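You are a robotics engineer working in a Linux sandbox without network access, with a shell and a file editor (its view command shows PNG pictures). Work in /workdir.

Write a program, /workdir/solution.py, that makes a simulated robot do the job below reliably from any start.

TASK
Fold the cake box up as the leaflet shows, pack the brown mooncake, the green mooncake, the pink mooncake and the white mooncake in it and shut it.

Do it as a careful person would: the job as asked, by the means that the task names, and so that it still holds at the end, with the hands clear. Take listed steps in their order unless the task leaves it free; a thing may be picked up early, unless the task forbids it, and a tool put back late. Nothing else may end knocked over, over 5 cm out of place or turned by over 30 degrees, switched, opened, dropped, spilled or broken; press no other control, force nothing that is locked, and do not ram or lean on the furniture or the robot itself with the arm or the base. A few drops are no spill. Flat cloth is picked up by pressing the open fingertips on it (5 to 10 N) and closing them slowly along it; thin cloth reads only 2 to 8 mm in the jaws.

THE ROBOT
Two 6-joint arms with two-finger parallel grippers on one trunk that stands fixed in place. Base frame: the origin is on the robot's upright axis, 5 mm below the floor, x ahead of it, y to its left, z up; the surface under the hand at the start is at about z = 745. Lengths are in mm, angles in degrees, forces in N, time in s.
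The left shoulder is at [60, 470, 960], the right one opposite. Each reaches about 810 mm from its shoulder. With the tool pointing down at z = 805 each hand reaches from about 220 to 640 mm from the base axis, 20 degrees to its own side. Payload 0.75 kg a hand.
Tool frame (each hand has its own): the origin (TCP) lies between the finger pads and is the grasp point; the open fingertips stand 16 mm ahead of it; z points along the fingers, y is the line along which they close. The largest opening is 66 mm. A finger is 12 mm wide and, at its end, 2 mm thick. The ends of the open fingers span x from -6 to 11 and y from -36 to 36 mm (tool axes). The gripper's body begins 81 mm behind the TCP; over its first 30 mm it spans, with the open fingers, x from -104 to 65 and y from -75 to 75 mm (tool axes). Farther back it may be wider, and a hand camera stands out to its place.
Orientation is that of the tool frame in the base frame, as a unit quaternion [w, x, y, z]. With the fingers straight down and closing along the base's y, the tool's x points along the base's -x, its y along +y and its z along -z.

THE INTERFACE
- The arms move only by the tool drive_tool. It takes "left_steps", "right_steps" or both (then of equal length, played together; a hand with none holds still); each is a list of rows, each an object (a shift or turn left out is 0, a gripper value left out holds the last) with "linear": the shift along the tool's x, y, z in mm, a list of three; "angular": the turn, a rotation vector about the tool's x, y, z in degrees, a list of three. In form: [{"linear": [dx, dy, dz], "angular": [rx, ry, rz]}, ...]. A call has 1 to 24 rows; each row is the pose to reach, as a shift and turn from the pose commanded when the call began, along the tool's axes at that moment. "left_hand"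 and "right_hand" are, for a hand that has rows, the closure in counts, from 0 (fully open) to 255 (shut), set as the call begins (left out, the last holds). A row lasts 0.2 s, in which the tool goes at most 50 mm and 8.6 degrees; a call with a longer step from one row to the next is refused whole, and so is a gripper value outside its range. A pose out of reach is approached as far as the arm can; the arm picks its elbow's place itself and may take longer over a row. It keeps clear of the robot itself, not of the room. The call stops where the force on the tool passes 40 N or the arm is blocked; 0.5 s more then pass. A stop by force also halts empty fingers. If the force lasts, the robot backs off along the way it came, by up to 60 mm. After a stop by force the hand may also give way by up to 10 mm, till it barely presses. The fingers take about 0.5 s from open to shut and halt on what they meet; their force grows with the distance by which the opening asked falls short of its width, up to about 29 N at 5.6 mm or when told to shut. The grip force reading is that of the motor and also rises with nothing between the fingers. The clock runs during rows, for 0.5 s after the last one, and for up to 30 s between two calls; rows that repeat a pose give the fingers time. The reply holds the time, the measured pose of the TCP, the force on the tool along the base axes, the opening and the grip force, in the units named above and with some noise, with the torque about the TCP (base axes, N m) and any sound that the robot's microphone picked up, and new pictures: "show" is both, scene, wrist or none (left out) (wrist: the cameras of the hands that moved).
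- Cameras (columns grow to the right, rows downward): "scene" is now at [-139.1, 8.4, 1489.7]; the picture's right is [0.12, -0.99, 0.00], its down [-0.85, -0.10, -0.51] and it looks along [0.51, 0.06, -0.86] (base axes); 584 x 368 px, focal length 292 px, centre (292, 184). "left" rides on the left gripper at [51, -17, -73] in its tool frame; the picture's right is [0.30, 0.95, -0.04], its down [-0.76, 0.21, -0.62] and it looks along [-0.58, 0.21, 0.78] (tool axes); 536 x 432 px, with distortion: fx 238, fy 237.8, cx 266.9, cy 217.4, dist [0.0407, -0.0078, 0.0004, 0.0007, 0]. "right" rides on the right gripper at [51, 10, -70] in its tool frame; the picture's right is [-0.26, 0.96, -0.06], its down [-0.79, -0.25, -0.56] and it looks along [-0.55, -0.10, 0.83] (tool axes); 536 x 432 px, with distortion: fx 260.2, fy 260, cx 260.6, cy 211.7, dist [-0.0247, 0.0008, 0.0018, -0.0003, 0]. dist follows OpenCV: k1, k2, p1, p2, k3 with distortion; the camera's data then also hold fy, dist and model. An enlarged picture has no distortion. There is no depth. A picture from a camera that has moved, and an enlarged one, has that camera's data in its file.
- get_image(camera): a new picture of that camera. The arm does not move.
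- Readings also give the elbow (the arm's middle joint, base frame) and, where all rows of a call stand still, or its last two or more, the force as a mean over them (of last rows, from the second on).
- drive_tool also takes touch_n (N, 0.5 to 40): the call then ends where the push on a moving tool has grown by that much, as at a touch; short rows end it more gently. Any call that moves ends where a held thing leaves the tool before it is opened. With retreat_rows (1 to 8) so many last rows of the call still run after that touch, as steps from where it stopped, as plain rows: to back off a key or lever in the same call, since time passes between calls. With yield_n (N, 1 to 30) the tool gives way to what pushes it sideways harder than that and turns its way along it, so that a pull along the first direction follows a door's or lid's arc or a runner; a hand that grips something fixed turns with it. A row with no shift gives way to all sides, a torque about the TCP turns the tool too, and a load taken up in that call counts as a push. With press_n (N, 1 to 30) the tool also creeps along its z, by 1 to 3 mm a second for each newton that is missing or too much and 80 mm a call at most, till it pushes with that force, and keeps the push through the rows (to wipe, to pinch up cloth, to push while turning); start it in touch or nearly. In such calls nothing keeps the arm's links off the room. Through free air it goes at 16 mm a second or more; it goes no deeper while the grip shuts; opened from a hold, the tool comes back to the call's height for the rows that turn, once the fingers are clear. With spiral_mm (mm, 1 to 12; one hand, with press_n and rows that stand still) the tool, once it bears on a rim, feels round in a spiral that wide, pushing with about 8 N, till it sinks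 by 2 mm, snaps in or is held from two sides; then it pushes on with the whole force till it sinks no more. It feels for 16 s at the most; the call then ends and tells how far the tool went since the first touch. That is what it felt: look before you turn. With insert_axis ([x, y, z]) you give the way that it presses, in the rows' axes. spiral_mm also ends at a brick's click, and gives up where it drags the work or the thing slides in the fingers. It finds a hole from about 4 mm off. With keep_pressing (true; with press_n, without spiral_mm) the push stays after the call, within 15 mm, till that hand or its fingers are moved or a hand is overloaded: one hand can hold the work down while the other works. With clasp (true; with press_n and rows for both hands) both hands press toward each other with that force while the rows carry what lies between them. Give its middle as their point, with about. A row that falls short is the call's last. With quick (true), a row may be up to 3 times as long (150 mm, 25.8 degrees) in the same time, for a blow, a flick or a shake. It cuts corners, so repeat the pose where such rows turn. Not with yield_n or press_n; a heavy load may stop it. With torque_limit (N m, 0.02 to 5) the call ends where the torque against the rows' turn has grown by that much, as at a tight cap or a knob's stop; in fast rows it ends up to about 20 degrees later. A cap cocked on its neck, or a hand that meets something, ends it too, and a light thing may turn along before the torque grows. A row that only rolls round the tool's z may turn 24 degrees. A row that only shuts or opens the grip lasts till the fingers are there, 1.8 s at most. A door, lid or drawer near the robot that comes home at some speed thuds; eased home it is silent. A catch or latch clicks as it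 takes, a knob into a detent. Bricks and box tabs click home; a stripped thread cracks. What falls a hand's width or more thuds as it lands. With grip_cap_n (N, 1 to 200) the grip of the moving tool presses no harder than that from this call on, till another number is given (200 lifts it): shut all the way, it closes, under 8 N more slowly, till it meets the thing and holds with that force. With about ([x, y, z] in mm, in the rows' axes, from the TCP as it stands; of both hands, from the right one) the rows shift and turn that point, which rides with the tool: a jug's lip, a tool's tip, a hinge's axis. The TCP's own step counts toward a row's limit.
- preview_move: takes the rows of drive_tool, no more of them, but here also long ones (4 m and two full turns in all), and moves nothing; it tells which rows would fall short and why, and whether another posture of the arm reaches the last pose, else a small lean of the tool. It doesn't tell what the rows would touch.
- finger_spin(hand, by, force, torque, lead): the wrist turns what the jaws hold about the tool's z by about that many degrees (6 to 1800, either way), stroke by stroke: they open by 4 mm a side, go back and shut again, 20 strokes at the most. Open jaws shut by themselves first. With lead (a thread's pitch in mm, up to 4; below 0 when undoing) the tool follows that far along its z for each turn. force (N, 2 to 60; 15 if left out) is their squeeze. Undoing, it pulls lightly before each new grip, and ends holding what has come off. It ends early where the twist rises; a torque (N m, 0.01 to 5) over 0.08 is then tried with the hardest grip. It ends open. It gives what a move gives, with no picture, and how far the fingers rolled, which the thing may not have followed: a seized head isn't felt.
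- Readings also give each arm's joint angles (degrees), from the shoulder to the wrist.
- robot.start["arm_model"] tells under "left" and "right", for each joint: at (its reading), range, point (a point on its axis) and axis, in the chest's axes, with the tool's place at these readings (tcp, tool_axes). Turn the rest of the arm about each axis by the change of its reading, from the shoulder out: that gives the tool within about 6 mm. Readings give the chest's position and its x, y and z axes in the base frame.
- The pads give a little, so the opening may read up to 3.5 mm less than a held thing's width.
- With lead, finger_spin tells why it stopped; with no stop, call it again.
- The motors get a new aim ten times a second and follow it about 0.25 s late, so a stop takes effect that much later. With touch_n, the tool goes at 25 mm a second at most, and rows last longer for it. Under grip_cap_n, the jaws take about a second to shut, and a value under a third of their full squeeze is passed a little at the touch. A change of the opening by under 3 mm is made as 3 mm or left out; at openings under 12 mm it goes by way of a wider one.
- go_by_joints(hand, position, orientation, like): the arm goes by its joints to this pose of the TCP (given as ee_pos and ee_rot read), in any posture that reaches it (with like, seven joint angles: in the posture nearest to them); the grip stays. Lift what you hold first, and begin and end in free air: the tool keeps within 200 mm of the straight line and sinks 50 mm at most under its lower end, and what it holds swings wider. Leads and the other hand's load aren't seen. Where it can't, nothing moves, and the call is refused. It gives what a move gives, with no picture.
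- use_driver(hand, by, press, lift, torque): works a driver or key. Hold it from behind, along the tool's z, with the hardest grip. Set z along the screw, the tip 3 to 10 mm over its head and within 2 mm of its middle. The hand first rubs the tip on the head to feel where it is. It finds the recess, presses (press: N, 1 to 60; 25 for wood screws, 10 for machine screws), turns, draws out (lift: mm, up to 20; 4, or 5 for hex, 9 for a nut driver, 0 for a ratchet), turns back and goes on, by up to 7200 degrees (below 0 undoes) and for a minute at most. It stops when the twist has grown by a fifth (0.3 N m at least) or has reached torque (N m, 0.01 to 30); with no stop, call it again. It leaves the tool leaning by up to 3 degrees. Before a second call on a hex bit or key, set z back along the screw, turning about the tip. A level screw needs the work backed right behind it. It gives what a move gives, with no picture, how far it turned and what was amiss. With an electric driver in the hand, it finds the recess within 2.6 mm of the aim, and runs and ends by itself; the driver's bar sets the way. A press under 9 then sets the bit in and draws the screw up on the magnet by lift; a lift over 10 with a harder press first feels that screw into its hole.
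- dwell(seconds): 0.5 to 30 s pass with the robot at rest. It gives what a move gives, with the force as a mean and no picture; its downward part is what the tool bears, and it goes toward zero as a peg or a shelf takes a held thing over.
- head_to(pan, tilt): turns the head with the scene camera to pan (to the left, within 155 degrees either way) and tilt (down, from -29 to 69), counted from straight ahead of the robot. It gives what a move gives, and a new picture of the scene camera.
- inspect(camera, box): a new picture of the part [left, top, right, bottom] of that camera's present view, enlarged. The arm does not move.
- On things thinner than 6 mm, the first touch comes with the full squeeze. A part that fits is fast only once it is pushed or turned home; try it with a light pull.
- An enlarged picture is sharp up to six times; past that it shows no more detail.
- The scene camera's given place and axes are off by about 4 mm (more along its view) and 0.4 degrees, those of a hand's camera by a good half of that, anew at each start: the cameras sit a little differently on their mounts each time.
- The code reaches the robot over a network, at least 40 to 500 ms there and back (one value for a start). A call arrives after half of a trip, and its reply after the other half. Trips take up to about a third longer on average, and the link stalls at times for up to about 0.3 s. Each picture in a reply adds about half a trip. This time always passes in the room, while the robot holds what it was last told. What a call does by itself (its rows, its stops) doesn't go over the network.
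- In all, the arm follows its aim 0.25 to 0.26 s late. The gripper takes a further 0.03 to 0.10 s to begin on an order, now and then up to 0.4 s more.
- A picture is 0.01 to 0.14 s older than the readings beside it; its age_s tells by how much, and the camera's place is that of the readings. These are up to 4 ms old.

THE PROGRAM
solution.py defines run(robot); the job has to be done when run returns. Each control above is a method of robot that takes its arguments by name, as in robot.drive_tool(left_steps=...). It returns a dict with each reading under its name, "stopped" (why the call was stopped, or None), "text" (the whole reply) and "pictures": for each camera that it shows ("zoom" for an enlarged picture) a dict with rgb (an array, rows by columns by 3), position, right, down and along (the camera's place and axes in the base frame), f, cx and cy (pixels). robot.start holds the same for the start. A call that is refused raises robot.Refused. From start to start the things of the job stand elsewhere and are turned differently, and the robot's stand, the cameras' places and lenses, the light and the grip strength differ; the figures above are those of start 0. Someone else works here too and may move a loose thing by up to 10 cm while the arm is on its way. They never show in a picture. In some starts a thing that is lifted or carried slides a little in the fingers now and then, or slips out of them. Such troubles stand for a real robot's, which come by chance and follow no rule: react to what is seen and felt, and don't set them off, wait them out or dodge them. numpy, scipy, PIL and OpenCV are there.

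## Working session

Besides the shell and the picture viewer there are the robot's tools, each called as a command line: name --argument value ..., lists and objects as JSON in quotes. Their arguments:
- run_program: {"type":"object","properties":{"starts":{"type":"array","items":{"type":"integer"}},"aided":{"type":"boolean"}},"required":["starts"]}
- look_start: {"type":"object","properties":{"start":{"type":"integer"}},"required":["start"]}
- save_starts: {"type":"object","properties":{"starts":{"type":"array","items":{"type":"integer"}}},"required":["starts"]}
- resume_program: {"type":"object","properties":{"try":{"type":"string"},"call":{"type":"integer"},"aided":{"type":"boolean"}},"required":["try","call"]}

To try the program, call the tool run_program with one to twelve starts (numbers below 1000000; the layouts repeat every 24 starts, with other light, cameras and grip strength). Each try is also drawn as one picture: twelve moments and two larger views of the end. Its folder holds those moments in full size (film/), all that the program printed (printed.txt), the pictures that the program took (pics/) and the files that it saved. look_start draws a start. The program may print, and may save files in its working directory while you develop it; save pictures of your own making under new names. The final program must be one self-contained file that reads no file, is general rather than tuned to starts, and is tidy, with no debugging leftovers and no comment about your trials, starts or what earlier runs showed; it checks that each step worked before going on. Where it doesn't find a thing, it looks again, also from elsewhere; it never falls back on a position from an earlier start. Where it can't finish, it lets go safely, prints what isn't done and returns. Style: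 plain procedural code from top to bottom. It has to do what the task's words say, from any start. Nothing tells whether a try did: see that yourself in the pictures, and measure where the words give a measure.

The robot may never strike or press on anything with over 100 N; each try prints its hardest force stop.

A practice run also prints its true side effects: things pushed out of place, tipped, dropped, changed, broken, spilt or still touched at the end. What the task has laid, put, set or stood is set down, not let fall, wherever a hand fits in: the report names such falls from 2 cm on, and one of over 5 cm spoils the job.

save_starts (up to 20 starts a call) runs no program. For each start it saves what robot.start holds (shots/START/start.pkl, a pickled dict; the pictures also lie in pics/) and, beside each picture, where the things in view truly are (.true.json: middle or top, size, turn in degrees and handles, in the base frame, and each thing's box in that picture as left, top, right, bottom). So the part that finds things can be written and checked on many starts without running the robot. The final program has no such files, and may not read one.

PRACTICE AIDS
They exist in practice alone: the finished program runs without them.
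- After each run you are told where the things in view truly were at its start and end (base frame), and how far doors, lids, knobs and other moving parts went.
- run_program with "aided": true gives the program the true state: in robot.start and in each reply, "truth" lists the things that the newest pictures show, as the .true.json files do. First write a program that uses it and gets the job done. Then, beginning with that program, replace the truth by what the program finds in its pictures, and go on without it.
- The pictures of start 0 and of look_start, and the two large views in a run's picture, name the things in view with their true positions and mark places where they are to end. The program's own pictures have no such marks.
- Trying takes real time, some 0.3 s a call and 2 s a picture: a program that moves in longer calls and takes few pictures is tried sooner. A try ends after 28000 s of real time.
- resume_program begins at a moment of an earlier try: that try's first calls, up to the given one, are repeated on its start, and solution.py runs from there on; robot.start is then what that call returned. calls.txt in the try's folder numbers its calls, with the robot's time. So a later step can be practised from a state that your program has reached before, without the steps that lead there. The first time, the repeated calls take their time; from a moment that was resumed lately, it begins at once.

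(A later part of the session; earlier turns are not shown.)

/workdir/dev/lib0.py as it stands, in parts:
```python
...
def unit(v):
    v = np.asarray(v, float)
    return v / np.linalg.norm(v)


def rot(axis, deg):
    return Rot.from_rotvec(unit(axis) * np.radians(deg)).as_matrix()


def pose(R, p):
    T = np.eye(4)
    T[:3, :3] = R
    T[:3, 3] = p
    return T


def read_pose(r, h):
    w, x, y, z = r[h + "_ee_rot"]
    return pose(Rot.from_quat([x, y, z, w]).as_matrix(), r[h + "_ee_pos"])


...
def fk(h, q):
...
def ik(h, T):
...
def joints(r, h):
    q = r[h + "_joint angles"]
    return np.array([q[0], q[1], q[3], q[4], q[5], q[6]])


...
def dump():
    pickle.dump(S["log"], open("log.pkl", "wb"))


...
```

View /tmp/a.png

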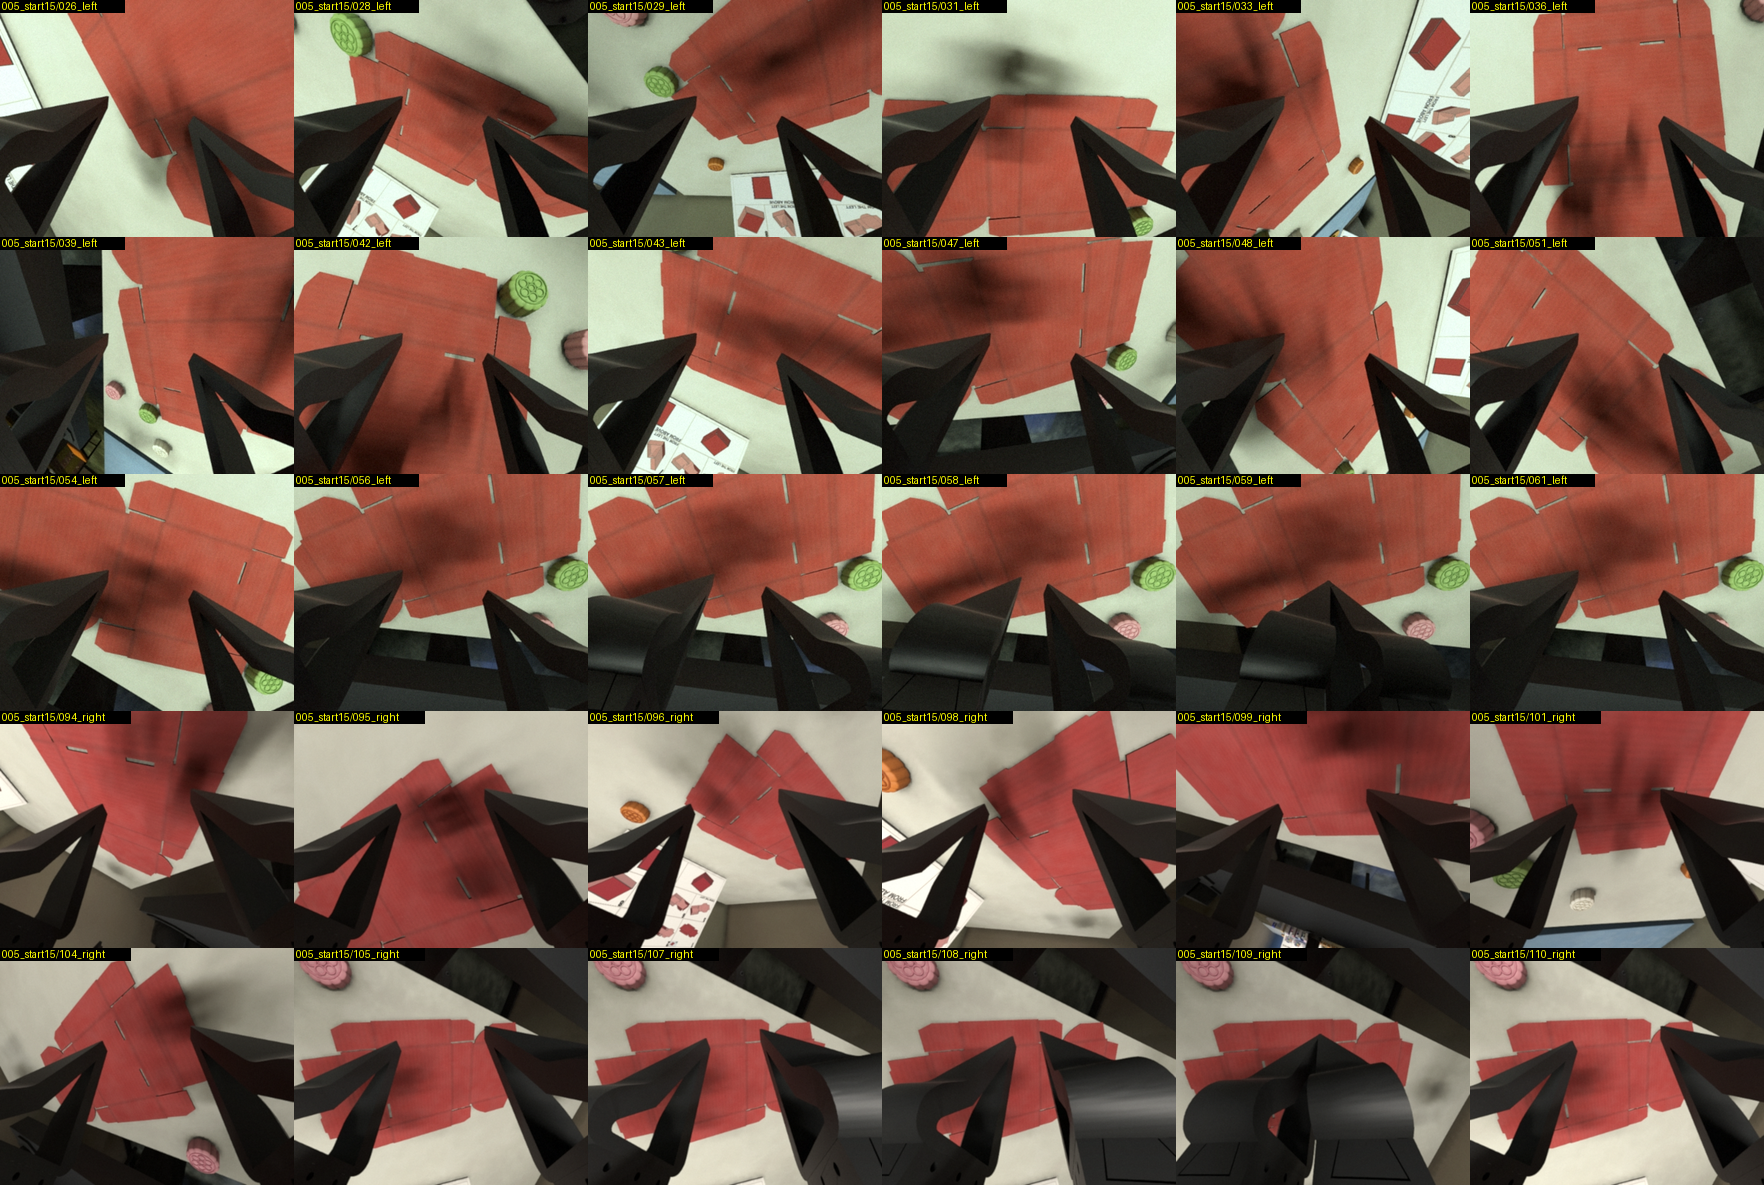

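```bash
cd /workdir; cat > dev/vis0.py <<'E'

HALF = [(0, -183.5), (29.7, -183.5), (32.7, -186.5), (63, -186.5), (66, -183.5), (81, -183.5), (84.3, -129), (88.5, -128.5), (88.5, -80), (90, -74), (90.3, -133), (126, -133),
        (136, -113), (136, -73.5), (138, -73.5), (138, 73.5), (136, 73.5), (136, 112), (126, 132), (90.3, 132), (90.3, 74), (86.7, 74), (86.7, 128), (83, 128), (83, 135),
        (91, 136.5), (99, 141.5), (108, 151), (117, 164.5), (125.3, 181), (125.3, 247), (83.3, 264.5), (83, 271), (77, 271.5), (65.3, 313), (0, 313)]
OUTLINE = np.array(HALF + [(-x, y) for x, y in HALF[-2:0:-1]], float)
SLOTS = [np.array([(29.3, -72.5), (29.3, -67.7), (66.5, -67.7), (66.5, -72.5)]), np.array([(-66.5, -72.5), (-66.5, -67.7), (-29.3, -67.7), (-29.3, -72.5)])]


def along_edges(poly, step):
    pts, nrm, idx = [], [], []
    for i, (a, b) in enumerate(zip(poly, np.roll(poly, -1, 0))):
        n = int(np.linalg.norm(b - a) / step)
        for u in (np.arange(n) + .5) / max(n, 1):
            pts.append(a + u * (b - a))
            nrm.append(unit([b[1] - a[1], a[0] - b[0]]))
            idx.append(i)
    return np.array(pts), np.array(nrm), np.array(idx)


def cam_pose(cam):
    u, _, vt = np.linalg.svd(np.stack([cam["right"], cam["down"], cam["along"]], 1))
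    return pose(u @ vt, cam["position"])


def pixels(cam, C, P):
    d = (np.asarray(P, float) - C[:3, 3]) @ C[:3, :3]
    z = np.maximum(d[..., 2], 1.0)
    x, y = d[..., 0] / z, d[..., 1] / z
    if cam.get("dist") is not None:
        k1, k2, p1, p2, k3 = cam["dist"]
        r2 = np.minimum(x * x + y * y, 3.5)
        g = 1 + r2 * (k1 + r2 * (k2 + r2 * k3))
        x, y = x * g + 2 * p1 * x * y + p2 * (r2 + 2 * x * x), y * g + p1 * (r2 + 2 * y * y) + 2 * p2 * x * y
    return np.stack([cam["cx"] - .5 + cam["f"] * x, cam["cy"] - .5 + cam.get("fy", cam["f"]) * y], -1)


def at(T, P):
    return np.asarray(P, float) @ T[:3, :3].T + T[:3, 3]


FINGER = np.array([(x, y, z) for z, xs, ys in ((16, (-3.5, 8.5), (0, 2)), (-34, (-22, 20), (3, 24)), (-48, (-28, 28), (4, 27)), (-60, (-29, 28), (5, 28))) for x in xs for y in ys], float)


def finger_mask(cam, M, gap, grow=8):
    m = np.zeros(cam["rgb"].shape[:2], np.uint8)
    for s in (-1, 1):
        P = (FINGER + [0, gap / 2, 0]) * [1, s, 1]
        cv2.fillConvexPoly(m, cv2.convexHull(np.clip(pixels(cam, M, P), -3000, 3000).astype(np.int32)), 1)
    return cv2.dilate(m, np.ones((2 * grow + 1, 2 * grow + 1), np.uint8))


def sample(img, uv):
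    uv = uv.astype(np.float32)
    return cv2.remap(img, uv[..., 0], uv[..., 1], cv2.INTER_LINEAR, borderMode=cv2.BORDER_REPLICATE)


def find_edges(cam, mask, uv, n, reach):
    rgb = cam["rgb"].astype(np.float32)
    t = np.arange(-reach - 3, reach + 3.01, .5)
    line = uv[:, None] + t[None, :, None] * n[:, None]
    tang = np.stack([-n[:, 1], n[:, 0]], 1)[:, None]
    c = sum(sample(rgb, line + k * tang) for k in (-1, 0, 1)) / 3
    H, W = mask.shape
    bad = (sample(mask.astype(np.float32), line) > 0) | (line[..., 0] < 1) | (line[..., 0] > W - 2) | (line[..., 1] < 1) | (line[..., 1] > H - 2)
    red = c[..., 0] - c[..., 1]
    rel = red / (c[..., 0] + c[..., 1] + 12)
    g = (red[:, 4:-8] - red[:, 8:-4])
    ok = (rel[:, :-12] > .24) & (rel[:, 12:] < .14) & ~bad[:, :-12] & ~bad[:, 12:]
    tt = t[6:-6]
    sc = g * ok * (1 - .5 * np.abs(tt) / reach)
    i = np.clip(sc.argmax(1), 1, len(tt) - 2)
    k = np.arange(len(uv))
    a, b, d = g[k, i - 1], g[k, i], g[k, i + 1]
    off = tt[i] + .5 * np.clip(.5 * (a - d) / np.minimum(a - 2 * b + d, -1e-3), -1, 1)
    return uv + off[:, None] * n, sc[k, i] > 8


def twist(v):
    return pose(Rot.from_rotvec(np.radians(v[3:])).as_matrix(), v[:3])


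def fit_cam(cam, mask, C, B, reaches=(30, 20, 12, 6, 3, 3)):
    p, n, _ = along_edges(OUTLINE, 4)
    P = at(B, np.c_[p, np.zeros(len(p))])
    Tn = np.c_[-n[:, 1], n[:, 0], np.zeros(len(p))] @ B[:3, :3].T
    v = np.zeros(6)
    for reach in reaches:
        uv = pixels(cam, C @ twist(v), P)
        tg = pixels(cam, C @ twist(v), P + Tn) - uv
        nn = np.stack([-tg[:, 1], tg[:, 0]], 1)
        nn /= np.linalg.norm(nn, axis=1)[:, None] + 1e-9
        hit, ok = find_edges(cam, mask, np.clip(uv, -999, 1999), nn, reach)
        if ok.sum() < 20:
            return None
        for it in range(5):
            f = lambda v: ((pixels(cam, C @ twist(v), P[ok]) - hit[ok]) * nn[ok]).sum(1)
            r = f(v)
            J = np.stack([(f(v + e * .01) - r) / .01 for e in np.eye(6)], 1)
            w = 1 / (1 + (r / (reach / 5)) ** 2)
            prior = np.diag([1 / 15 ** 2] * 3 + [1 / 4 ** 2] * 3) * (reach / 3) ** 2
            H = J.T @ (J * w[:, None]) + prior
            v = v - np.linalg.solve(H, J.T @ (w * r) + prior @ v)
    return dict(C=C @ twist(v), n=ok.sum(), rms=np.median(np.abs(r)), cov=np.linalg.inv(H), hit=hit, ok=ok, nn=nn, uv=pixels(cam, C @ twist(v), P), r=r)
E
cat > /tmp/c.py <<'E'
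exec(open('/workdir/dev/lib0.py').read());exec(open('/workdir/dev/vis0.py').read())
D={}
ims=[]
for st in (12,13,15):
    L=pickle.load(open(f'/workdir/runs/005_start{st}/log.pkl','rb'))
    tr={}
    for l in L:
        for t in l['r'].get('truth',[]): tr[t['name']]=t
    loc={'cake box':(0,0),'cake box lid':(0,199.3),'cake box back wall':(0,102.3),'cake box front wall':(0,-102.4),'cake box inner wall':(0,-159.6),'cake box left side':(-112.2,0),'cake box right side':(112.2,0),'cake box lid flap':(0,292.3),'cake box left lid wing':(-101.5,202.6),'cake box right lid wing':(101.5,202.6),'cake box left front ear':(-112,-102.5),'cake box right front ear':(112,-102.5)}
    a=np.array([complex(*v) for v in loc.values()]);b=np.array([complex(*tr[k]['centre'][:2]) for k in loc])
    ang=np.angle(((b-b.mean())*np.conj(a-a.mean())).sum());o=b.mean()-a.mean()*np.exp(1j*ang)
    B=pose(rot(Z,np.degrees(ang)),[o.real,o.imag,(tr['cake box']['centre'][2]+1.5+tr['cake box inside']['top'][2])/2])
    print(st,B[:3,3],np.degrees(ang))
    for l in L:
        if l['tag']=='cal' and l['pics']:
            h=list(l['pics'])[0];cam=l['pics'][h];T=read_pose(l['r'],h);C=cam_pose(cam);M=np.linalg.inv(T)@C
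            mask=finger_mask(cam,M,66)
            f=fit_cam(cam,mask,C,B)
            if f is None: print('fail');continue
            Tt=f['C']@np.linalg.inv(M)
            print(h,l['n'],f['n'],round(f['rms'],2),'q',joints(l['r'],h),'dp',Tt[:3,3]-T[:3,3],'dq',ik(h,Tt)[0]-ik(h,T)[0],'sd',np.sqrt(np.diag(f['cov']))[:3].max().round(1),'M',M[:3,3],'cmd-meas',ik(h,l['cmd'][h])[0]-ik(h,T)[0])
            D.setdefault((st,h),[]).append(dict(f,T=T,Cm=C,M=M,q=joints(l['r'],h),cmd=l['cmd'][h],B=B,cam=cam,r0=l['r']))
            im=cam['rgb'].copy();im[mask>0]=im[mask>0]//2+np.uint8([0,0,60])
            for u,k in zip(f['uv'],f['ok']): cv2.circle(im,tuple(np.clip(u,-99,999).round().astype(int).tolist()),1,(0,255,0) if k else (0,0,255),-1)
            ims.append(im)
pickle.dump(D,open('/tmp/D.pkl','wb'))
ims=ims[::13][:12]
cv2.imwrite('/tmp/a.png',np.vstack([np.hstack(ims[i:i+3]) for i in (0,3,6,9)])[...,::-1])
E
python3 /tmp/c.py | head -54
```

```text
12 [416.3  22.2 752.2] 14.146505031361258
left 4 193 0.13 q [  29.9   22.1  106.7   25.9   45.5 -140.8] dp [-0.9  1.2  4.2] dq [-0.8 -0.4  0.1  2.   1.2  3.7] sd 0.5 M [ 46.9 -10.  -71.6] cmd-meas [ 0.3  0.8 -0.7 -0.3 -0.1  0.2]
left 5 64 0.08 q [  46.    35.2   83.7   10.1   59.6 -100.7] dp [-2.7  0.6  5.7] dq [-0.3 -0.9  0.6  1.3  0.4  4.4] sd 5.4 M [ 47.  -10.2 -71. ] cmd-meas [ 0.1  0.9 -0.6 -0.2  0.   0.3]
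left 6 137 0.1 q [ 55.8  28.5  97.  -10.1  38.1 -67.5] dp [-0.9  2.8  2.1] dq [-0.6 -0.5  0.2  2.1  0.6  3.7] sd 0.7 M [ 46.8 -10.4 -71.5] cmd-meas [ 0.2 -0.7  0.4 -0.2 -0.2  0.2]
left 7 138 0.17 q [ 57.9  15.2 110.9 -28.3  60.8 -14.6] dp [-1.2  1.7  0.1] dq [-0.6 -0.2 -0.2  1.6  0.3  4. ] sd 1.0 M [ 47.1 -10.6 -71.4] cmd-meas [ 0.3 -0.5  0.4 -0.3  0.3 -0. ]
left 8 184 0.11 q [42.4 41.6 58.8 28.9 72.  99.5] dp [2.7 5.2 4.4] dq [-1.2 -0.  -0.3  1.8  1.5  3.7] sd 0.8 M [ 46.7 -10.4 -71.5] cmd-meas [-0.4  0.3 -0.1  0.1 -0.3  0. ]
left 10 188 0.08 q [ 34.   28.8  78.1   3.7  64.2 -63.9] dp [ 0.1 -0.4  4.3] dq [-0.6  0.2 -1.2  1.7  1.6  4.1] sd 1.3 M [ 47.1 -10.4 -71.6] cmd-meas [-0.4 -1.   0.3 -0.4 -0.1 -0.2]
left 12 192 0.15 q [ 25.5  30.5  93.1  41.5  54.  164.2] dp [0.7 2.6 3.8] dq [-1.  -0.  -0.   1.9  1.5  3.7] sd 0.5 M [ 46.8 -10.3 -71.4] cmd-meas [-0.3  0.4  0.1 -0.7 -0.   0.8]
left 14 120 0.1 q [ 56.1  31.9  90.6   2.9  48.7 -37.2] dp [-0.3  1.8  3.1] dq [-0.7 -0.5  0.2  1.9  0.6  3.9] sd 1.7 M [ 47.  -10.3 -71.5] cmd-meas [ 0.2  0.5 -0.1  0.2 -0.2 -0.7]
left 15 245 0.12 q [ 50.7  22.5  91.4  -4.6  70.2 -50.8] dp [-1.6  0.4  2.7] dq [-0.6 -0.2 -0.3  1.8  0.8  3.9] sd 0.7 M [ 46.6 -10.1 -71.4] cmd-meas [-0.3 -0.5  0.1 -0.3  0.5 -0.2]
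left 16 175 0.09 q [ 62.1  17.9 121.1 -64.1  11.2 138. ] dp [6.3 7.1 1.9] dq [-1.  -0.6  0.2  2.8  0.6  2.7] sd 0.5 M [ 46.8 -10.2 -71.8] cmd-meas [ 0.1 -0.7  0.6  0.1 -0.4  0. ]
left 18 138 0.08 q [  39.4   40.4   72.8   14.5   57.2 -127.7] dp [-1.4  2.5  4.2] dq [-0.8 -0.6  0.5  2.1  0.8  3.7] sd 1.0 M [ 46.7 -10.6 -71.1] cmd-meas [-0.3  0.5 -0.3 -0.3 -0.4 -0.1]
left 19 185 0.11 q [  39.4   33.6   76.2   -2.5   48.1 -150.8] dp [-1.3  3.7  1.3] dq [-0.8 -0.3  0.1  2.2  1.   3.5] sd 0.8 M [ 46.9 -10.4 -71.4] cmd-meas [-0.4 -0.9  0.2 -0.6 -0.3 -0.3]
left 20 198 0.13 q [ 33.5  27.6 104.4  30.   61.2 -66.4] dp [ 2.1 -1.4  5.3] dq [-0.8 -0.1 -0.4  1.6  1.1  4.1] sd 0.8 M [ 47.  -10.5 -71.3] cmd-meas [-0.4 -0.6  0.4 -0.1 -0.1  0.4]
left 21 123 0.13 q [ 44.9  28.5  97.7  -5.6  26.9 112.7] dp [2.5 7.4 1.9] dq [-1.4 -0.5  0.2  3.7  0.8  1.6] sd 2.1 M [ 46.9 -10.3 -71.5] cmd-meas [ 0.4  0.6 -0.4 -1.5 -0.5  1.6]
left 22 201 0.11 q [ 67.7  32.1  84.2 -11.2  47.1  99.5] dp [2.5 5.5 1.4] dq [-0.9 -0.5  0.4  1.5  0.7  3.9] sd 0.7 M [ 47.1 -10.2 -71.6] cmd-meas [ 0.   0.3 -0.5  0.1  0.2 -0.3]
left 23 134 0.13 q [60.4 39.8 60.  -2.6 69.6 33.4] dp [2.3 3.6 3.8] dq [-1.  -0.4 -0.1  1.9  0.8  3.5] sd 1.9 M [ 47.1 -10.1 -71.2] cmd-meas [-0.2  0.6 -0.6  0.1 -0.2 -0.2]
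left 24 162 0.14 q [  39.2   37.1   76.9  -10.5   52.4 -126.3] dp [-1.9  2.9  0.8] dq [-0.7 -0.3  0.   2.3  0.9  3.6] sd 0.5 M [ 46.9 -10.8 -71.5] cmd-meas [-0.3 -1.1  0.5 -0.4 -0.1 -0.2]
left 25 152 0.12 q [ 52.9  30.3 100.9 -54.3  38.5  -5.6] dp [ 1.1  4.6 -0.1] dq [-0.6 -0.2 -0.1  1.7  0.3  4.1] sd 1.1 M [ 46.8 -10.6 -71.5] cmd-meas [ 0.3 -0.7  0.5 -1.   0.1  1.1]
left 27 113 0.14 q [ 41.7  24.6 104.2  47.   23.3  95.4] dp [1.7 5.1 2.2] dq [-1.  -0.4  0.3  1.4  1.1  3.8] sd 1.1 M [ 47.1 -10.6 -71.6] cmd-meas [-0.3 -0.7  0.3 -0.3 -0.4  0.2]
left 29 146 0.07 q [ 40.8  40.5  64.9  23.3  90.3 -57.6] dp [ 0.4 -0.6  5.3] dq [-0.7 -0.  -0.4  1.8  0.9  4.2] sd 2.7 M [ 47.1 -10.2 -71.4] cmd-meas [-0.2  0.7 -0.6 -0.4  0.  -0.3]
left 31 101 0.07 q [ 50.3  40.9  85.   46.5  16.3 119.7] dp [2.5 5.9 1.5] dq [-1.  -0.5  0.6  2.7  1.2  2.8] sd 1.2 M [ 46.9 -10.2 -71.6] cmd-meas [ 0.3 -0.   0.4 -0.4 -0.6  0.7]
left 32 185 0.11 q [59.  43.9 55.  -2.7 69.1 83.3] dp [1.3 4.5 2.7] dq [-0.8 -0.4  0.2  1.5  0.8  3.9] sd 1.0 M [ 46.8 -10.4 -71.4] cmd-meas [ 0.2  0.2  0.1 -0.1 -0.6 -0.4]
left 34 114 0.07 q [  47.3   27.8   88.8    5.9   45.  -138.1] dp [-2.5  4.2  2.2] dq [-0.7 -0.8  0.9  2.2  0.4  3.7] sd 2.1 M [ 46.8 -10.3 -71.5] cmd-meas [-0.2 -0.8  0.1 -0.2  0.2  0.2]
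left 35 136 0.1 q [ 56.4  57.7  38.9 -13.3  91.6   6.1] dp [1.3 3.4 1. ] dq [-0.9 -0.9  1.4  1.6 -0.7  3.6] sd 2.1 M [ 46.8 -10.6 -71.5] cmd-meas [ 0.2  0.5 -0.4 -0.  -0.1  0.3]
left 36 143 0.16 q [ 68.7  22.  116.6 -45.9  51.4  -3.3] dp [-0.5  4.2  0.3] dq [-0.6 -0.4  0.1  1.6  0.3  3.9] sd 0.5 M [ 47.1 -10.1 -71.5] cmd-meas [ 0.4 -0.6  0.6 -0.1 -0.3 -0.2]
left 38 127 0.11 q [ 47.8  22.9 100.   33.   46.8  73. ] dp [3.3 3.7 4.6] dq [-1.2 -0.3 -0.2  1.5  1.5  3.9] sd 1.5 M [ 46.6 -10.3 -71.3] cmd-meas [-0.3  0.8 -0.5  0.  -0.3  0.3]
right 44 115 0.05 q [ 56.1  25.2 100.1  -9.3  21.8 120. ] dp [2.4 2.2 3. ] dq [-0.2  0.2 -1.   1.1  0.7  0.7] sd 1.6 M [ 51.9  10.7 -75.1] cmd-meas [ 0.2  0.1 -0.2  0.9 -0.8 -0.1]
right 46 180 0.15 q [ 73.   46.2  58.3 -32.6  80.1 -61.4] dp [-1.3 -4.4  1.3] dq [-0.3 -0.8  0.8  1.   0.3  1.3] sd 0.8 M [ 51.8  10.7 -75.2] cmd-meas [ 0.3 -0.3  0.   0.5 -0.4 -0.4]
right 47 170 0.15 q [61.1 58.9 37.   8.7 80.5 27.2] dp [-3.4  1.5  4. ] dq [-0.  -0.4  0.1  1.2  0.3  1.2] sd 0.6 M [ 52.1  11.3 -75. ] cmd-meas [-0.3 -0.4  0.5  0.9 -0.8  0.4]
right 48 188 0.13 q [ 53.8  30.9  74.8  -0.7  65.5 -63.4] dp [-4.6 -2.6  0.1] dq [-0.1 -0.9  1.4  0.8 -0.4  1.3] sd 1.9 M [ 51.9  11.1 -75.1] cmd-meas [-0.4 -1.8  1.1  0.6 -1.  -0.7]
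right 49 161 0.11 q [ 49.4  38.4  79.9  -9.1  42.7 -73.5] dp [-4.2 -3.4  1. ] dq [ 0.  -0.8  1.3  0.3 -0.   1.9] sd 1.2 M [ 52.1  11.  -75.1] cmd-meas [-0.2  0.1  0.6  0.4 -0.5 -0.6]
right 50 126 0.09 q [ 53.3  44.7  69.4 -29.7  61.3 -43. ] dp [-1.7 -4.  -0.4] dq [-0.5 -0.4  0.5  1.5  0.3  0.6] sd 1.5 M [ 51.8  11.  -75.3] cmd-meas [ 0.4 -0.  -0.1  0.4 -0.3  0.1]
right 51 136 0.1 q [ 55.9  43.2  67.   -0.8  57.8 -48.8] dp [-4.4 -1.5  0.3] dq [ 0.  -0.7  1.2  0.8 -0.3  1.5] sd 1.2 M [ 51.9  10.8 -75.3] cmd-meas [ 0.3 -1.6 -0.4  0.8 -0.4 -0.4]
right 52 203 0.09 q [63.2 42.3 59.7  5.2 63.6 55.5] dp [-1.8  1.5  3.7] dq [-0.2 -0.3  0.   1.3  0.   0.9] sd 0.8 M [ 52.   11.1 -75.2] cmd-meas [ 0.2 -1.9  0.4  0.9 -0.8  0.2]
right 53 139 0.12 q [ 49.2  42.8  71.5 -13.3  41.5 -87.3] dp [-2.6 -4.2  2. ] dq [-0.1 -1.   1.3 -0.1  0.   2. ] sd 2.1 M [ 52.2  10.9 -75. ] cmd-meas [-0.2 -0.   0.5  0.5 -0.7 -0.6]
right 55 132 0.12 q [60.1 50.8 49.3 -7.7 64.2 84.3] dp [-0.1  2.2  2.5] dq [-0.2  0.2 -1.   1.1  0.5  1. ] sd 1.0 M [ 51.7  11.1 -75.2] cmd-meas [ 0.2 -0.7  0.7  0.7 -0.8  0. ]
right 57 117 0.22 q [ 52.3  57.8  39.    4.2  97.1 -87.3] dp [-1.5 -1.9  4.1] dq [-0.2 -0.  -0.6  0.6  1.4  0.8] sd 1.5 M [ 51.8  11.1 -75.2] cmd-meas [-0.3 -0.9  1.7  0.6 -1.1 -0.5]
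right 58 175 0.12 q [ 64.8  40.9  78.1 -36.1  69.3 -60.5] dp [-0.8 -5.1  1.5] dq [-0.5 -0.8  0.7  1.2  0.1  0.7] sd 0.5 M [ 51.7  11.1 -75.3] cmd-meas [ 0.4 -1.7  0.6  0.  -0.4  0.4]
right 59 153 0.15 q [ 64.4  48.2  57.8 -31.9  55.8 -82.9] dp [ 0.3 -4.4  1.6] dq [-0.3 -0.4  0.1  0.7  1.   1.1] sd 1.0 M [ 51.9  11.1 -75.2] cmd-meas [-0.  -0.1 -0.1  0.3 -0.4  0.1]
right 60 179 0.14 q [46.3 27.8 87.6 20.1 67.1 -1.4] dp [-3.9  1.   3.1] dq [-0.1 -0.5  0.5  1.4  0.2  0.7] sd 1.1 M [ 51.8  11.2 -75.1] cmd-meas [-0.1 -1.2  0.4  0.5 -0.1  0.3]
right 61 151 0.11 q [53.2 39.2 60.   1.6 73.7  7.5] dp [-3.7 -0.1  1.5] dq [-0.2 -0.7  1.   1.3 -0.4  0.9] sd 1.7 M [ 52.   10.8 -75.4] cmd-meas [ 0.1  0.1 -0.6  0.4 -0.  -0.1]
right 62 110 0.07 q [59.4 60.5 32.4 -7.4 82.3 51.7] dp [-2.6  1.5  2.1] dq [-0.1 -0.5  0.4  1.2 -0.2  1. ] sd 2.7 M [ 51.8  10.9 -75.1] cmd-meas [ 0.3 -0.9  1.1  0.4 -0.6  0.2]
right 63 173 0.14 q [ 46.8  31.7  86.8  32.6  33.6 113.2] dp [3.2 0.5 3. ] dq [-0.5  0.1 -0.6  1.1  0.5  0.6] sd 0.9 M [ 52.1  10.8 -75.2] cmd-meas [-0.4 -1.3  0.5  1.7 -0.4 -0.7]
right 64 95 0.06 q [ 62.1  33.5  88.5 -47.   26.5 145.3] dp [3.7 1.  2.7] dq [-0.3  0.2 -0.9  1.2  0.4  0.5] sd 7.1 M [ 51.8  11.2 -75.4] cmd-meas [ 0.4  0.2  0.3  0.2 -0.3  0.4]
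right 65 237 0.2 q [ 50.2  30.6  88.2  -3.7  54.5 -57.4] dp [-3.1 -2.9  0.5] dq [-0.4 -0.5  0.7  1.3  0.2  0.6] sd 0.4 M [ 52.2  10.7 -74.9] cmd-meas [-0.3 -1.4 -0.2  0.6 -0.2 -0.4]
right 66 241 0.12 q [ 42.2  30.8  93.2 -14.   42.6 -57.7] dp [-2.7 -3.3 -0.4] dq [-0.4 -0.4  0.6  1.2  0.3  0.6] sd 0.4 M [ 52.2  11.  -75.2] cmd-meas [-0.   0.   0.7 -0.1 -0.4  0.3]
right 67 203 0.15 q [  47.    44.9   51.7  -11.6   81.3 -108.1] dp [-0.  -3.8  2. ] dq [-0.5  0.  -0.5  0.8  1.3  0.7] sd 0.9 M [ 51.9  11.1 -75.5] cmd-meas [ 0.2 -0.6  0.8  0.5 -0.7 -0.5]
right 69 109 0.06 q [ 60.3  47.1  64.4 -28.7  44.  144.4] dp [3.5 1.3 2.9] dq [-0.3  0.5 -1.6  1.1  1.   0.6] sd 2.7 M [ 52.   10.9 -75.1] cmd-meas [ 0.5 -0.3  0.9  0.3 -0.6  0.6]
right 71 215 0.27 q [ 53.7  24.5 105.8  -4.1  24.8 -68.7] dp [-1.  -2.9 -0.6] dq [-0.4 -0.2  0.3  2.   0.4 -0.2] sd 0.4 M [ 51.8  11.1 -75.3] cmd-meas [-0.3 -1.3  0.6  0.7 -0.5 -0.5]
right 72 66 0.09 q [  49.2   42.4   73.6  -32.6   42.6 -107.8] dp [ 2.3 -5.4  0.3] dq [-0.7 -0.4  0.4  1.1 -0.1  0.6] sd 2.0 M [ 52.1  11.  -75.3] cmd-meas [-0.2  0.  -0.3  0.3 -0.2 -0.5]
right 73 202 0.08 q [ 42.7  19.8  93.6   0.9  57.7 -29.1] dp [-3.5 -1.4  0.8] dq [-0.4 -0.4  0.4  1.4  0.5  0.6] sd 0.7 M [ 51.9  10.8 -75.3] cmd-meas [-0.2 -1.2  0.4  0.6  0.   0.2]
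right 74 188 0.08 q [ 39.7  42.1  67.4  -2.3  66.6 -51.8] dp [-3.6 -2.1  0.4] dq [-0.3 -0.5  0.8  1.2  0.2  0.8] sd 0.6 M [ 51.8  10.7 -75.2] cmd-meas [-0.   0.  -0.1  0.2 -0.3 -0.4]
13 [433.4  75.6 743.8] 19.97206708469714Traceback (most recent call last):
  File "/tmp/c.py", line 21, in <module>
    print(h,l['n'],f['n'],round(f['rms'],2),'q',joints(l['r'],h),'dp',Tt[:3,3]-T[:3,3],'dq',ik(h,Tt)[0]-ik(h,T)[0],'sd',np.sqrt(np.diag(f['cov']))[:3].max().round(1),'M',M[:3,3],'cmd-meas',ik(h,l['cmd'][h])[0]-ik(h,T)[0])
    ~~~~~^^^^^^^^^^^^^^^^^^^^^^^^^^^^^^^^^^^^^^^^^^^^^^^^^^^^^^^^^^^^^^^^^^^^^^^^^^^^^^^^^^^^^^^^^^^^^^^^^^^^^^^^^^^^^^^^^^^^^^^^^^^^^^^^^^^^^^^^^^^^^^^^^^^^^^^^^^^^^^^^^^^^^^^^^^^^^^^^^^^^^^^^^^^^^^^^^^^^^^^^^^^^^^^^^^^^
BrokenPipeError: [Errno 32] Broken pipe
```

View /tmp/a.png

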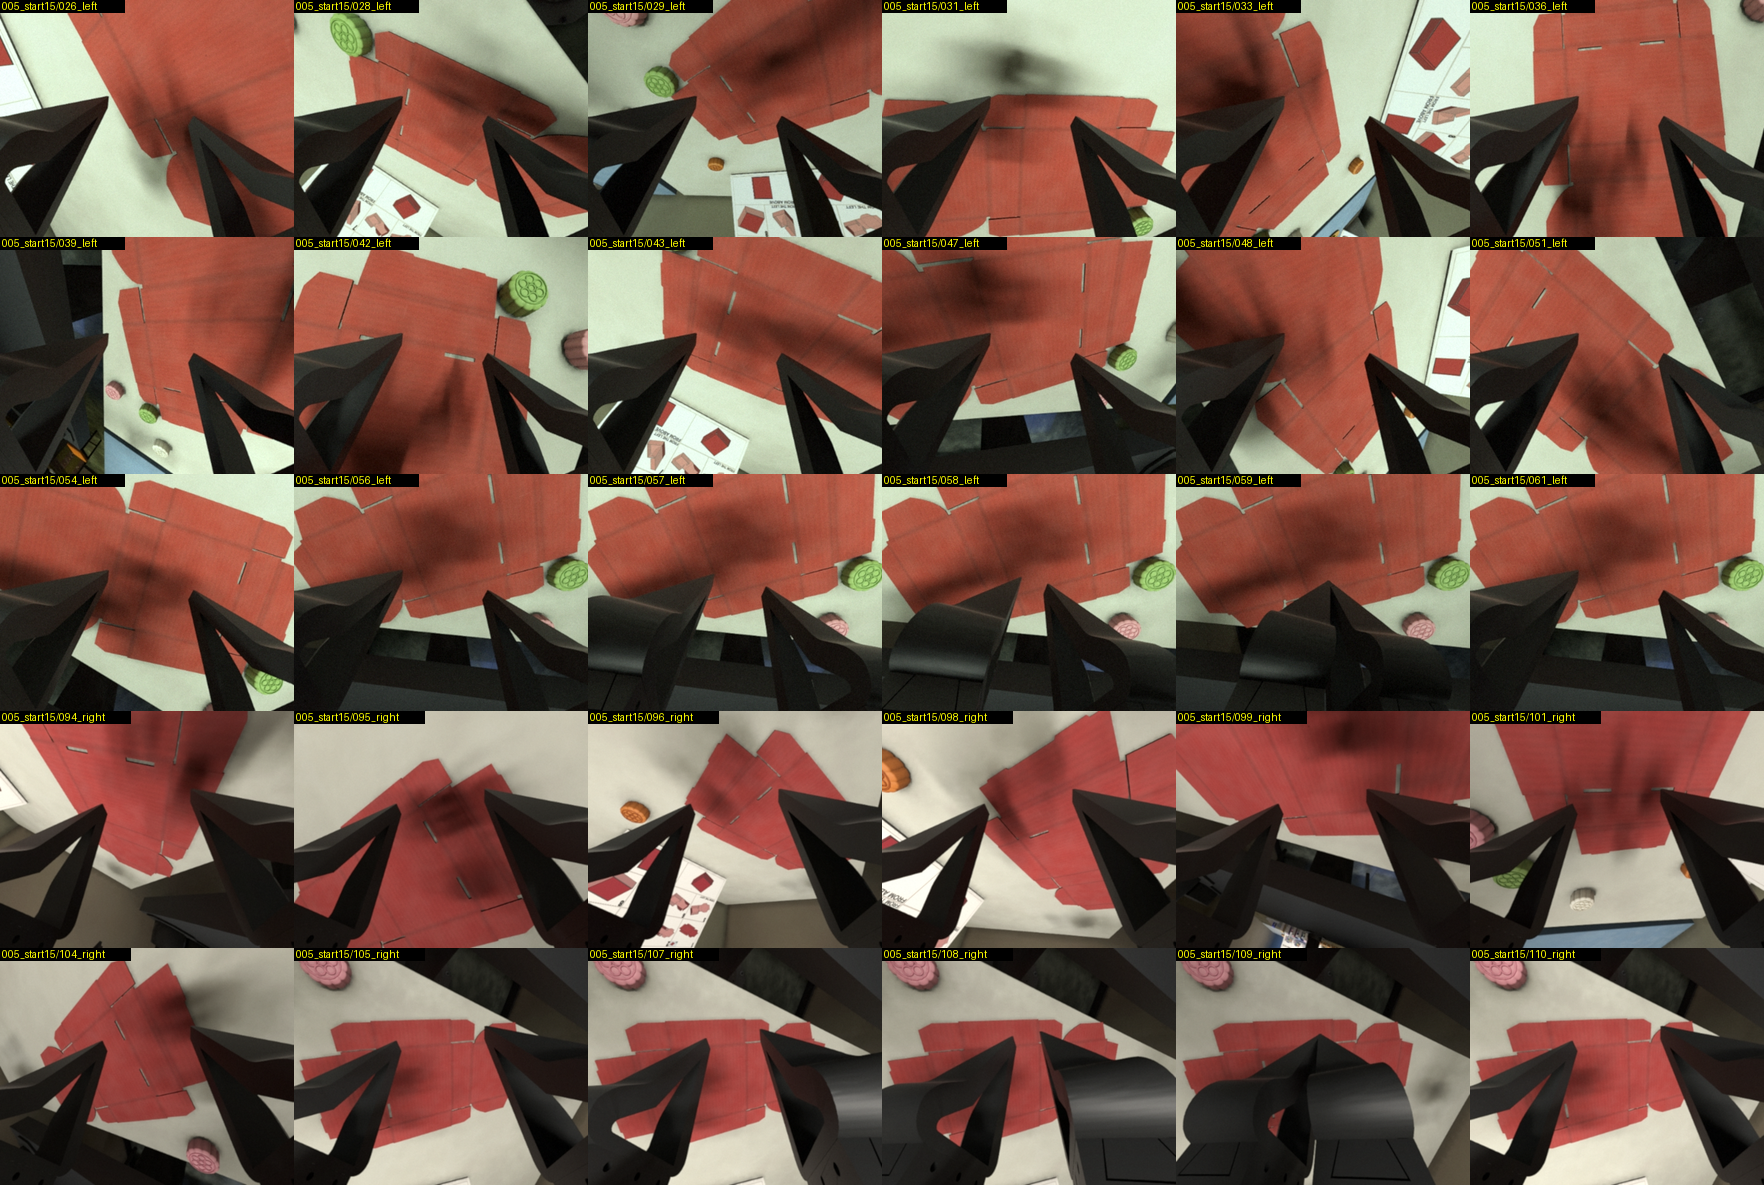

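```bash
cd /workdir; python3 /tmp/c.py > /tmp/c.out; cat > /tmp/c2.py <<'E'
exec(open('/workdir/dev/lib0.py').read());exec(open('/workdir/dev/vis0.py').read())
from scipy.optimize import least_squares
np.set_printoptions(precision=2)
D=pickle.load(open('/tmp/D.pkl','rb'))
def untw(T): return np.r_[T[:3,3],np.degrees(Rot.from_matrix(T[:3,:3]).as_rotvec())]
def grav(h,q):
    def U(q):
        T,el,wr=fk(h,q)
        return (0.8*(el[2]*.7)+0.75*(el[2]+wr[2])/2+.7*at(T,[-12,0,-120])[2])*9.81e-3
    return np.array([-(U(q+e*.1)-U(q))/np.radians(.1) for e in np.eye(6)])
for (st,h),V in D.items():
    M0=V[0]['M']@twist(np.mean([untw(np.linalg.inv(V[0]['M'])@v['M']) for v in V],0))
    for v in V:
        v['qm']=ik(h,v['Cm']@np.linalg.inv(M0))[0]*.5+.5*ik(h,v['T'])[0]
        v['W']=np.linalg.cholesky(np.linalg.inv(v['cov']+np.diag([.3]*3+[.1]*3)**2)).T
        v['g']=grav(h,v['qm']);v['e']=ik(h,v['cmd'])[0]-v['qm']
    for mode in (0,1,2):
        def pred(x,v):
            dq=x[:6]
            if mode>=1: dq=dq+x[12:18]*v['g']
            if mode>=2: dq=dq+x[18:24]*np.tanh(v['e']/.15)
            return fk(h,v['qm']+dq)[0]@M0@twist(x[6:12])
        def f(x):
            return np.concatenate([v['W']@untw(np.linalg.inv(v['C'])@pred(x,v)) for v in V]+[x/np.r_[[2]*6,[2]*3,[.25]*3,[.5]*6,[.3]*6]])
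        s=least_squares(f,np.zeros(24),loss='soft_l1')
        tip=at(np.linalg.inv(M0),[2.5,0,16])
        E=np.array([at(pred(s.x,v),tip)-at(v['C'],tip) for v in V])
        print(st,h,mode,round(s.cost),'tip rms',E.std(0),'max',np.abs(E).max(0),'\n    ',s.x[:6],s.x[6:12],s.x[12:18],s.x[18:])
    G=np.array([v['g'] for v in V]);Ee=np.array([v['e'] for v in V])
    print('   sag',[np.polyfit(G[:,j],Ee[:,j],1).round(2).tolist() for j in range(1,6)],Ee.std(0))
E
python3 /tmp/c2.py
```

```text
12 left 0 57 tip rms [0.65 0.56 0.65] max [1.34 1.83 1.61] 
     [-0.72 -0.14  0.02  1.65  0.66  3.93] [-0.15  2.08 -0.57 -0.28  0.04 -0.01] [0. 0. 0. 0. 0. 0.] [0. 0. 0. 0. 0. 0.]
12 left 1 56 tip rms [0.65 0.58 0.63] max [1.36 1.89 1.56] 
     [-0.72 -0.2   0.26  1.66  0.7   3.93] [-0.13  2.11 -0.57 -0.29  0.05 -0.01] [-0.    0.01 -0.1   0.08 -0.05 -0.06] [0. 0. 0. 0. 0. 0.]
12 left 2 54 tip rms [0.64 0.56 0.66] max [1.23 1.89 1.64] 
     [-0.72 -0.2   0.31  1.68  0.69  3.92] [-0.13  2.08 -0.49 -0.3   0.04 -0.02] [-0.    0.01 -0.11  0.06 -0.03 -0.08] [ 0.01  0.   -0.02  0.03 -0.02  0.02]
   sag [[0.25, -1.8], [-0.6, 1.69], [-0.03, -0.27], [-0.89, -0.08], [-1.57, 0.1]] [0.28 0.65 0.41 0.35 0.26 0.48]
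12 right 0 53 tip rms [0.97 0.58 0.69] max [2.97 1.39 1.55] 
     [-0.23 -0.36  0.03  0.82  0.44  1.11] [ 1.91 -2.3  -0.38  0.06  0.36  0.21] [0. 0. 0. 0. 0. 0.] [0. 0. 0. 0. 0. 0.]
12 right 1 49 tip rms [0.96 0.56 0.62] max [2.96 1.22 1.46] 
     [-0.24 -0.05 -0.05  0.84  0.42  1.09] [ 1.91 -2.21 -0.49  0.07  0.36  0.2 ] [-0.   -0.04  0.03  0.02  0.13 -0.08] [0. 0. 0. 0. 0. 0.]
12 right 2 48 tip rms [0.95 0.56 0.62] max [2.9  1.16 1.52] 
     [-0.24 -0.04 -0.07  0.87  0.42  1.08] [ 1.88 -2.18 -0.57  0.08  0.37  0.21] [-0.   -0.04  0.03  0.07  0.13 -0.05] [-0.01  0.02  0.   -0.02  0.   -0.02]
   sag [[0.15, -1.77], [0.04, 0.25], [-1.21, 0.61], [0.25, -0.49], [6.76, -0.14]] [0.27 0.68 0.52 0.35 0.27 0.41]
13 left 0 44 tip rms [1.11 0.77 1.41] max [4.87 3.22 6.6 ] 
     [ 0.51  0.34 -0.38 -1.91  0.54  0.38] [-0.54  0.37 -7.99 -0.05 -0.14 -0.11] [0. 0. 0. 0. 0. 0.] [0. 0. 0. 0. 0. 0.]
13 left 1 35 tip rms [1.09 0.72 1.4 ] max [4.83 3.11 6.49] 
     [ 0.52  0.47 -0.14 -1.94  0.53  0.4 ] [-0.51  0.5  -8.28 -0.05 -0.15 -0.12] [ 0.   -0.01 -0.1  -0.65 -0.04  0.16] [0. 0. 0. 0. 0. 0.]
13 left 2 35 tip rms [1.09 0.72 1.4 ] max [4.81 3.16 6.47] 
     [ 0.52  0.48 -0.12 -1.96  0.53  0.41] [-0.51  0.53 -8.32 -0.05 -0.15 -0.12] [ 0.   -0.01 -0.11 -0.67 -0.03  0.16] [-0.01 -0.   -0.01 -0.02  0.01 -0.01]
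   sag [[0.11, -1.06], [-0.56, 1.58], [0.25, -0.56], [-0.21, -0.03], [0.03, 0.17]] [0.3  0.62 0.52 0.38 0.35 0.59]
13 right 0 46 tip rms [0.58 0.76 0.54] max [2.09 3.4  1.14] 
     [ 0.75  0.18 -0.14 -1.66 -0.21 -4.45] [ 2.97 -3.72 -2.96 -0.01  0.03 -0.05] [0. 0. 0. 0. 0. 0.] [0. 0. 0. 0. 0. 0.]
13 right 1 45 tip rms [0.55 0.77 0.54] max [2.06 3.43 1.3 ] 
     [ 0.75 -0.07  0.04 -1.66 -0.21 -4.44] [ 2.97 -3.84 -2.67 -0.01  0.03 -0.04] [-0.    0.02 -0.05  0.02  0.13 -0.02] [0. 0. 0. 0. 0. 0.]
13 right 2 42 tip rms [0.57 0.78 0.48] max [2.08 3.5  1.27] 
     [ 0.76 -0.09  0.18 -1.75 -0.23 -4.43] [ 2.96 -3.79 -2.75 -0.    0.03 -0.04] [-0.    0.03 -0.1   0.04  0.11 -0.04] [-0.   -0.02 -0.03  0.09 -0.04  0.01]
   sag [[0.25, -2.7], [-0.51, 1.6], [-1.56, 0.68], [-2.36, 0.12], [2.74, -0.15]] [0.21 0.72 0.56 0.36 0.36 0.48]
15 left 0 73 tip rms [0.65 0.75 1.02] max [1.5  1.9  4.11] 
     [ 1.04  0.71 -0.84 -3.26  0.71  3.71] [ 0.01  0.68 -4.6   0.08 -0.13 -0.12] [0. 0. 0. 0. 0. 0.] [0. 0. 0. 0. 0. 0.]
15 left 1 58 tip rms [0.59 0.56 0.97] max [1.53 1.76 4.14] 
     [ 1.03  1.05 -0.5  -3.26  0.69  3.7 ] [ 0.07  0.95 -5.16  0.08 -0.14 -0.13] [-0.   -0.03 -0.14 -0.81  0.1   0.17] [0. 0. 0. 0. 0. 0.]
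15 left 2 57 tip rms [0.57 0.53 0.95] max [1.37 1.69 4.03] 
     [ 1.03  1.1  -0.52 -3.27  0.67  3.7 ] [ 0.04  0.99 -5.32  0.08 -0.14 -0.13] [-0.   -0.04 -0.13 -0.81  0.15  0.2 ] [-0.02 -0.   -0.02 -0.01  0.01 -0.01]
   sag [[0.13, -1.24], [-0.37, 1.22], [-0.92, -0.41], [-1.3, -0.12], [10.85, 0.14]] [0.31 0.65 0.45 0.69 0.25 0.82]
15 right 0 46 tip rms [0.51 0.71 0.46] max [1.71 1.51 1.24] 
     [-0.56  0.08 -0.37  0.89  1.15 -0.43] [ 0.75 -2.55 -1.74 -0.22  0.08  0.06] [0. 0. 0. 0. 0. 0.] [0. 0. 0. 0. 0. 0.]
15 right 1 43 tip rms [0.52 0.67 0.46] max [1.74 1.34 1.28] 
     [-0.55  0.22  0.07  0.89  1.15 -0.42] [ 0.7  -2.32 -2.33 -0.23  0.07  0.05] [ 0.   -0.   -0.17 -0.36 -0.03 -0.05] [0. 0. 0. 0. 0. 0.]
15 right 2 41 tip rms [0.54 0.65 0.44] max [1.62 1.43 1.23] 
     [-0.56  0.25  0.03  0.92  1.06 -0.43] [ 0.71 -2.27 -2.55 -0.22  0.07  0.05] [-0.   -0.01 -0.16 -0.53 -0.01 -0.04] [-0.01 -0.02 -0.01 -0.05 -0.09 -0.  ]
   sag [[0.37, -3.68], [-1.14, 4.08], [-1.89, 0.09], [-0.27, -0.51], [9.66, 0.12]] [0.31 0.73 0.44 0.42 0.21 0.42]
```

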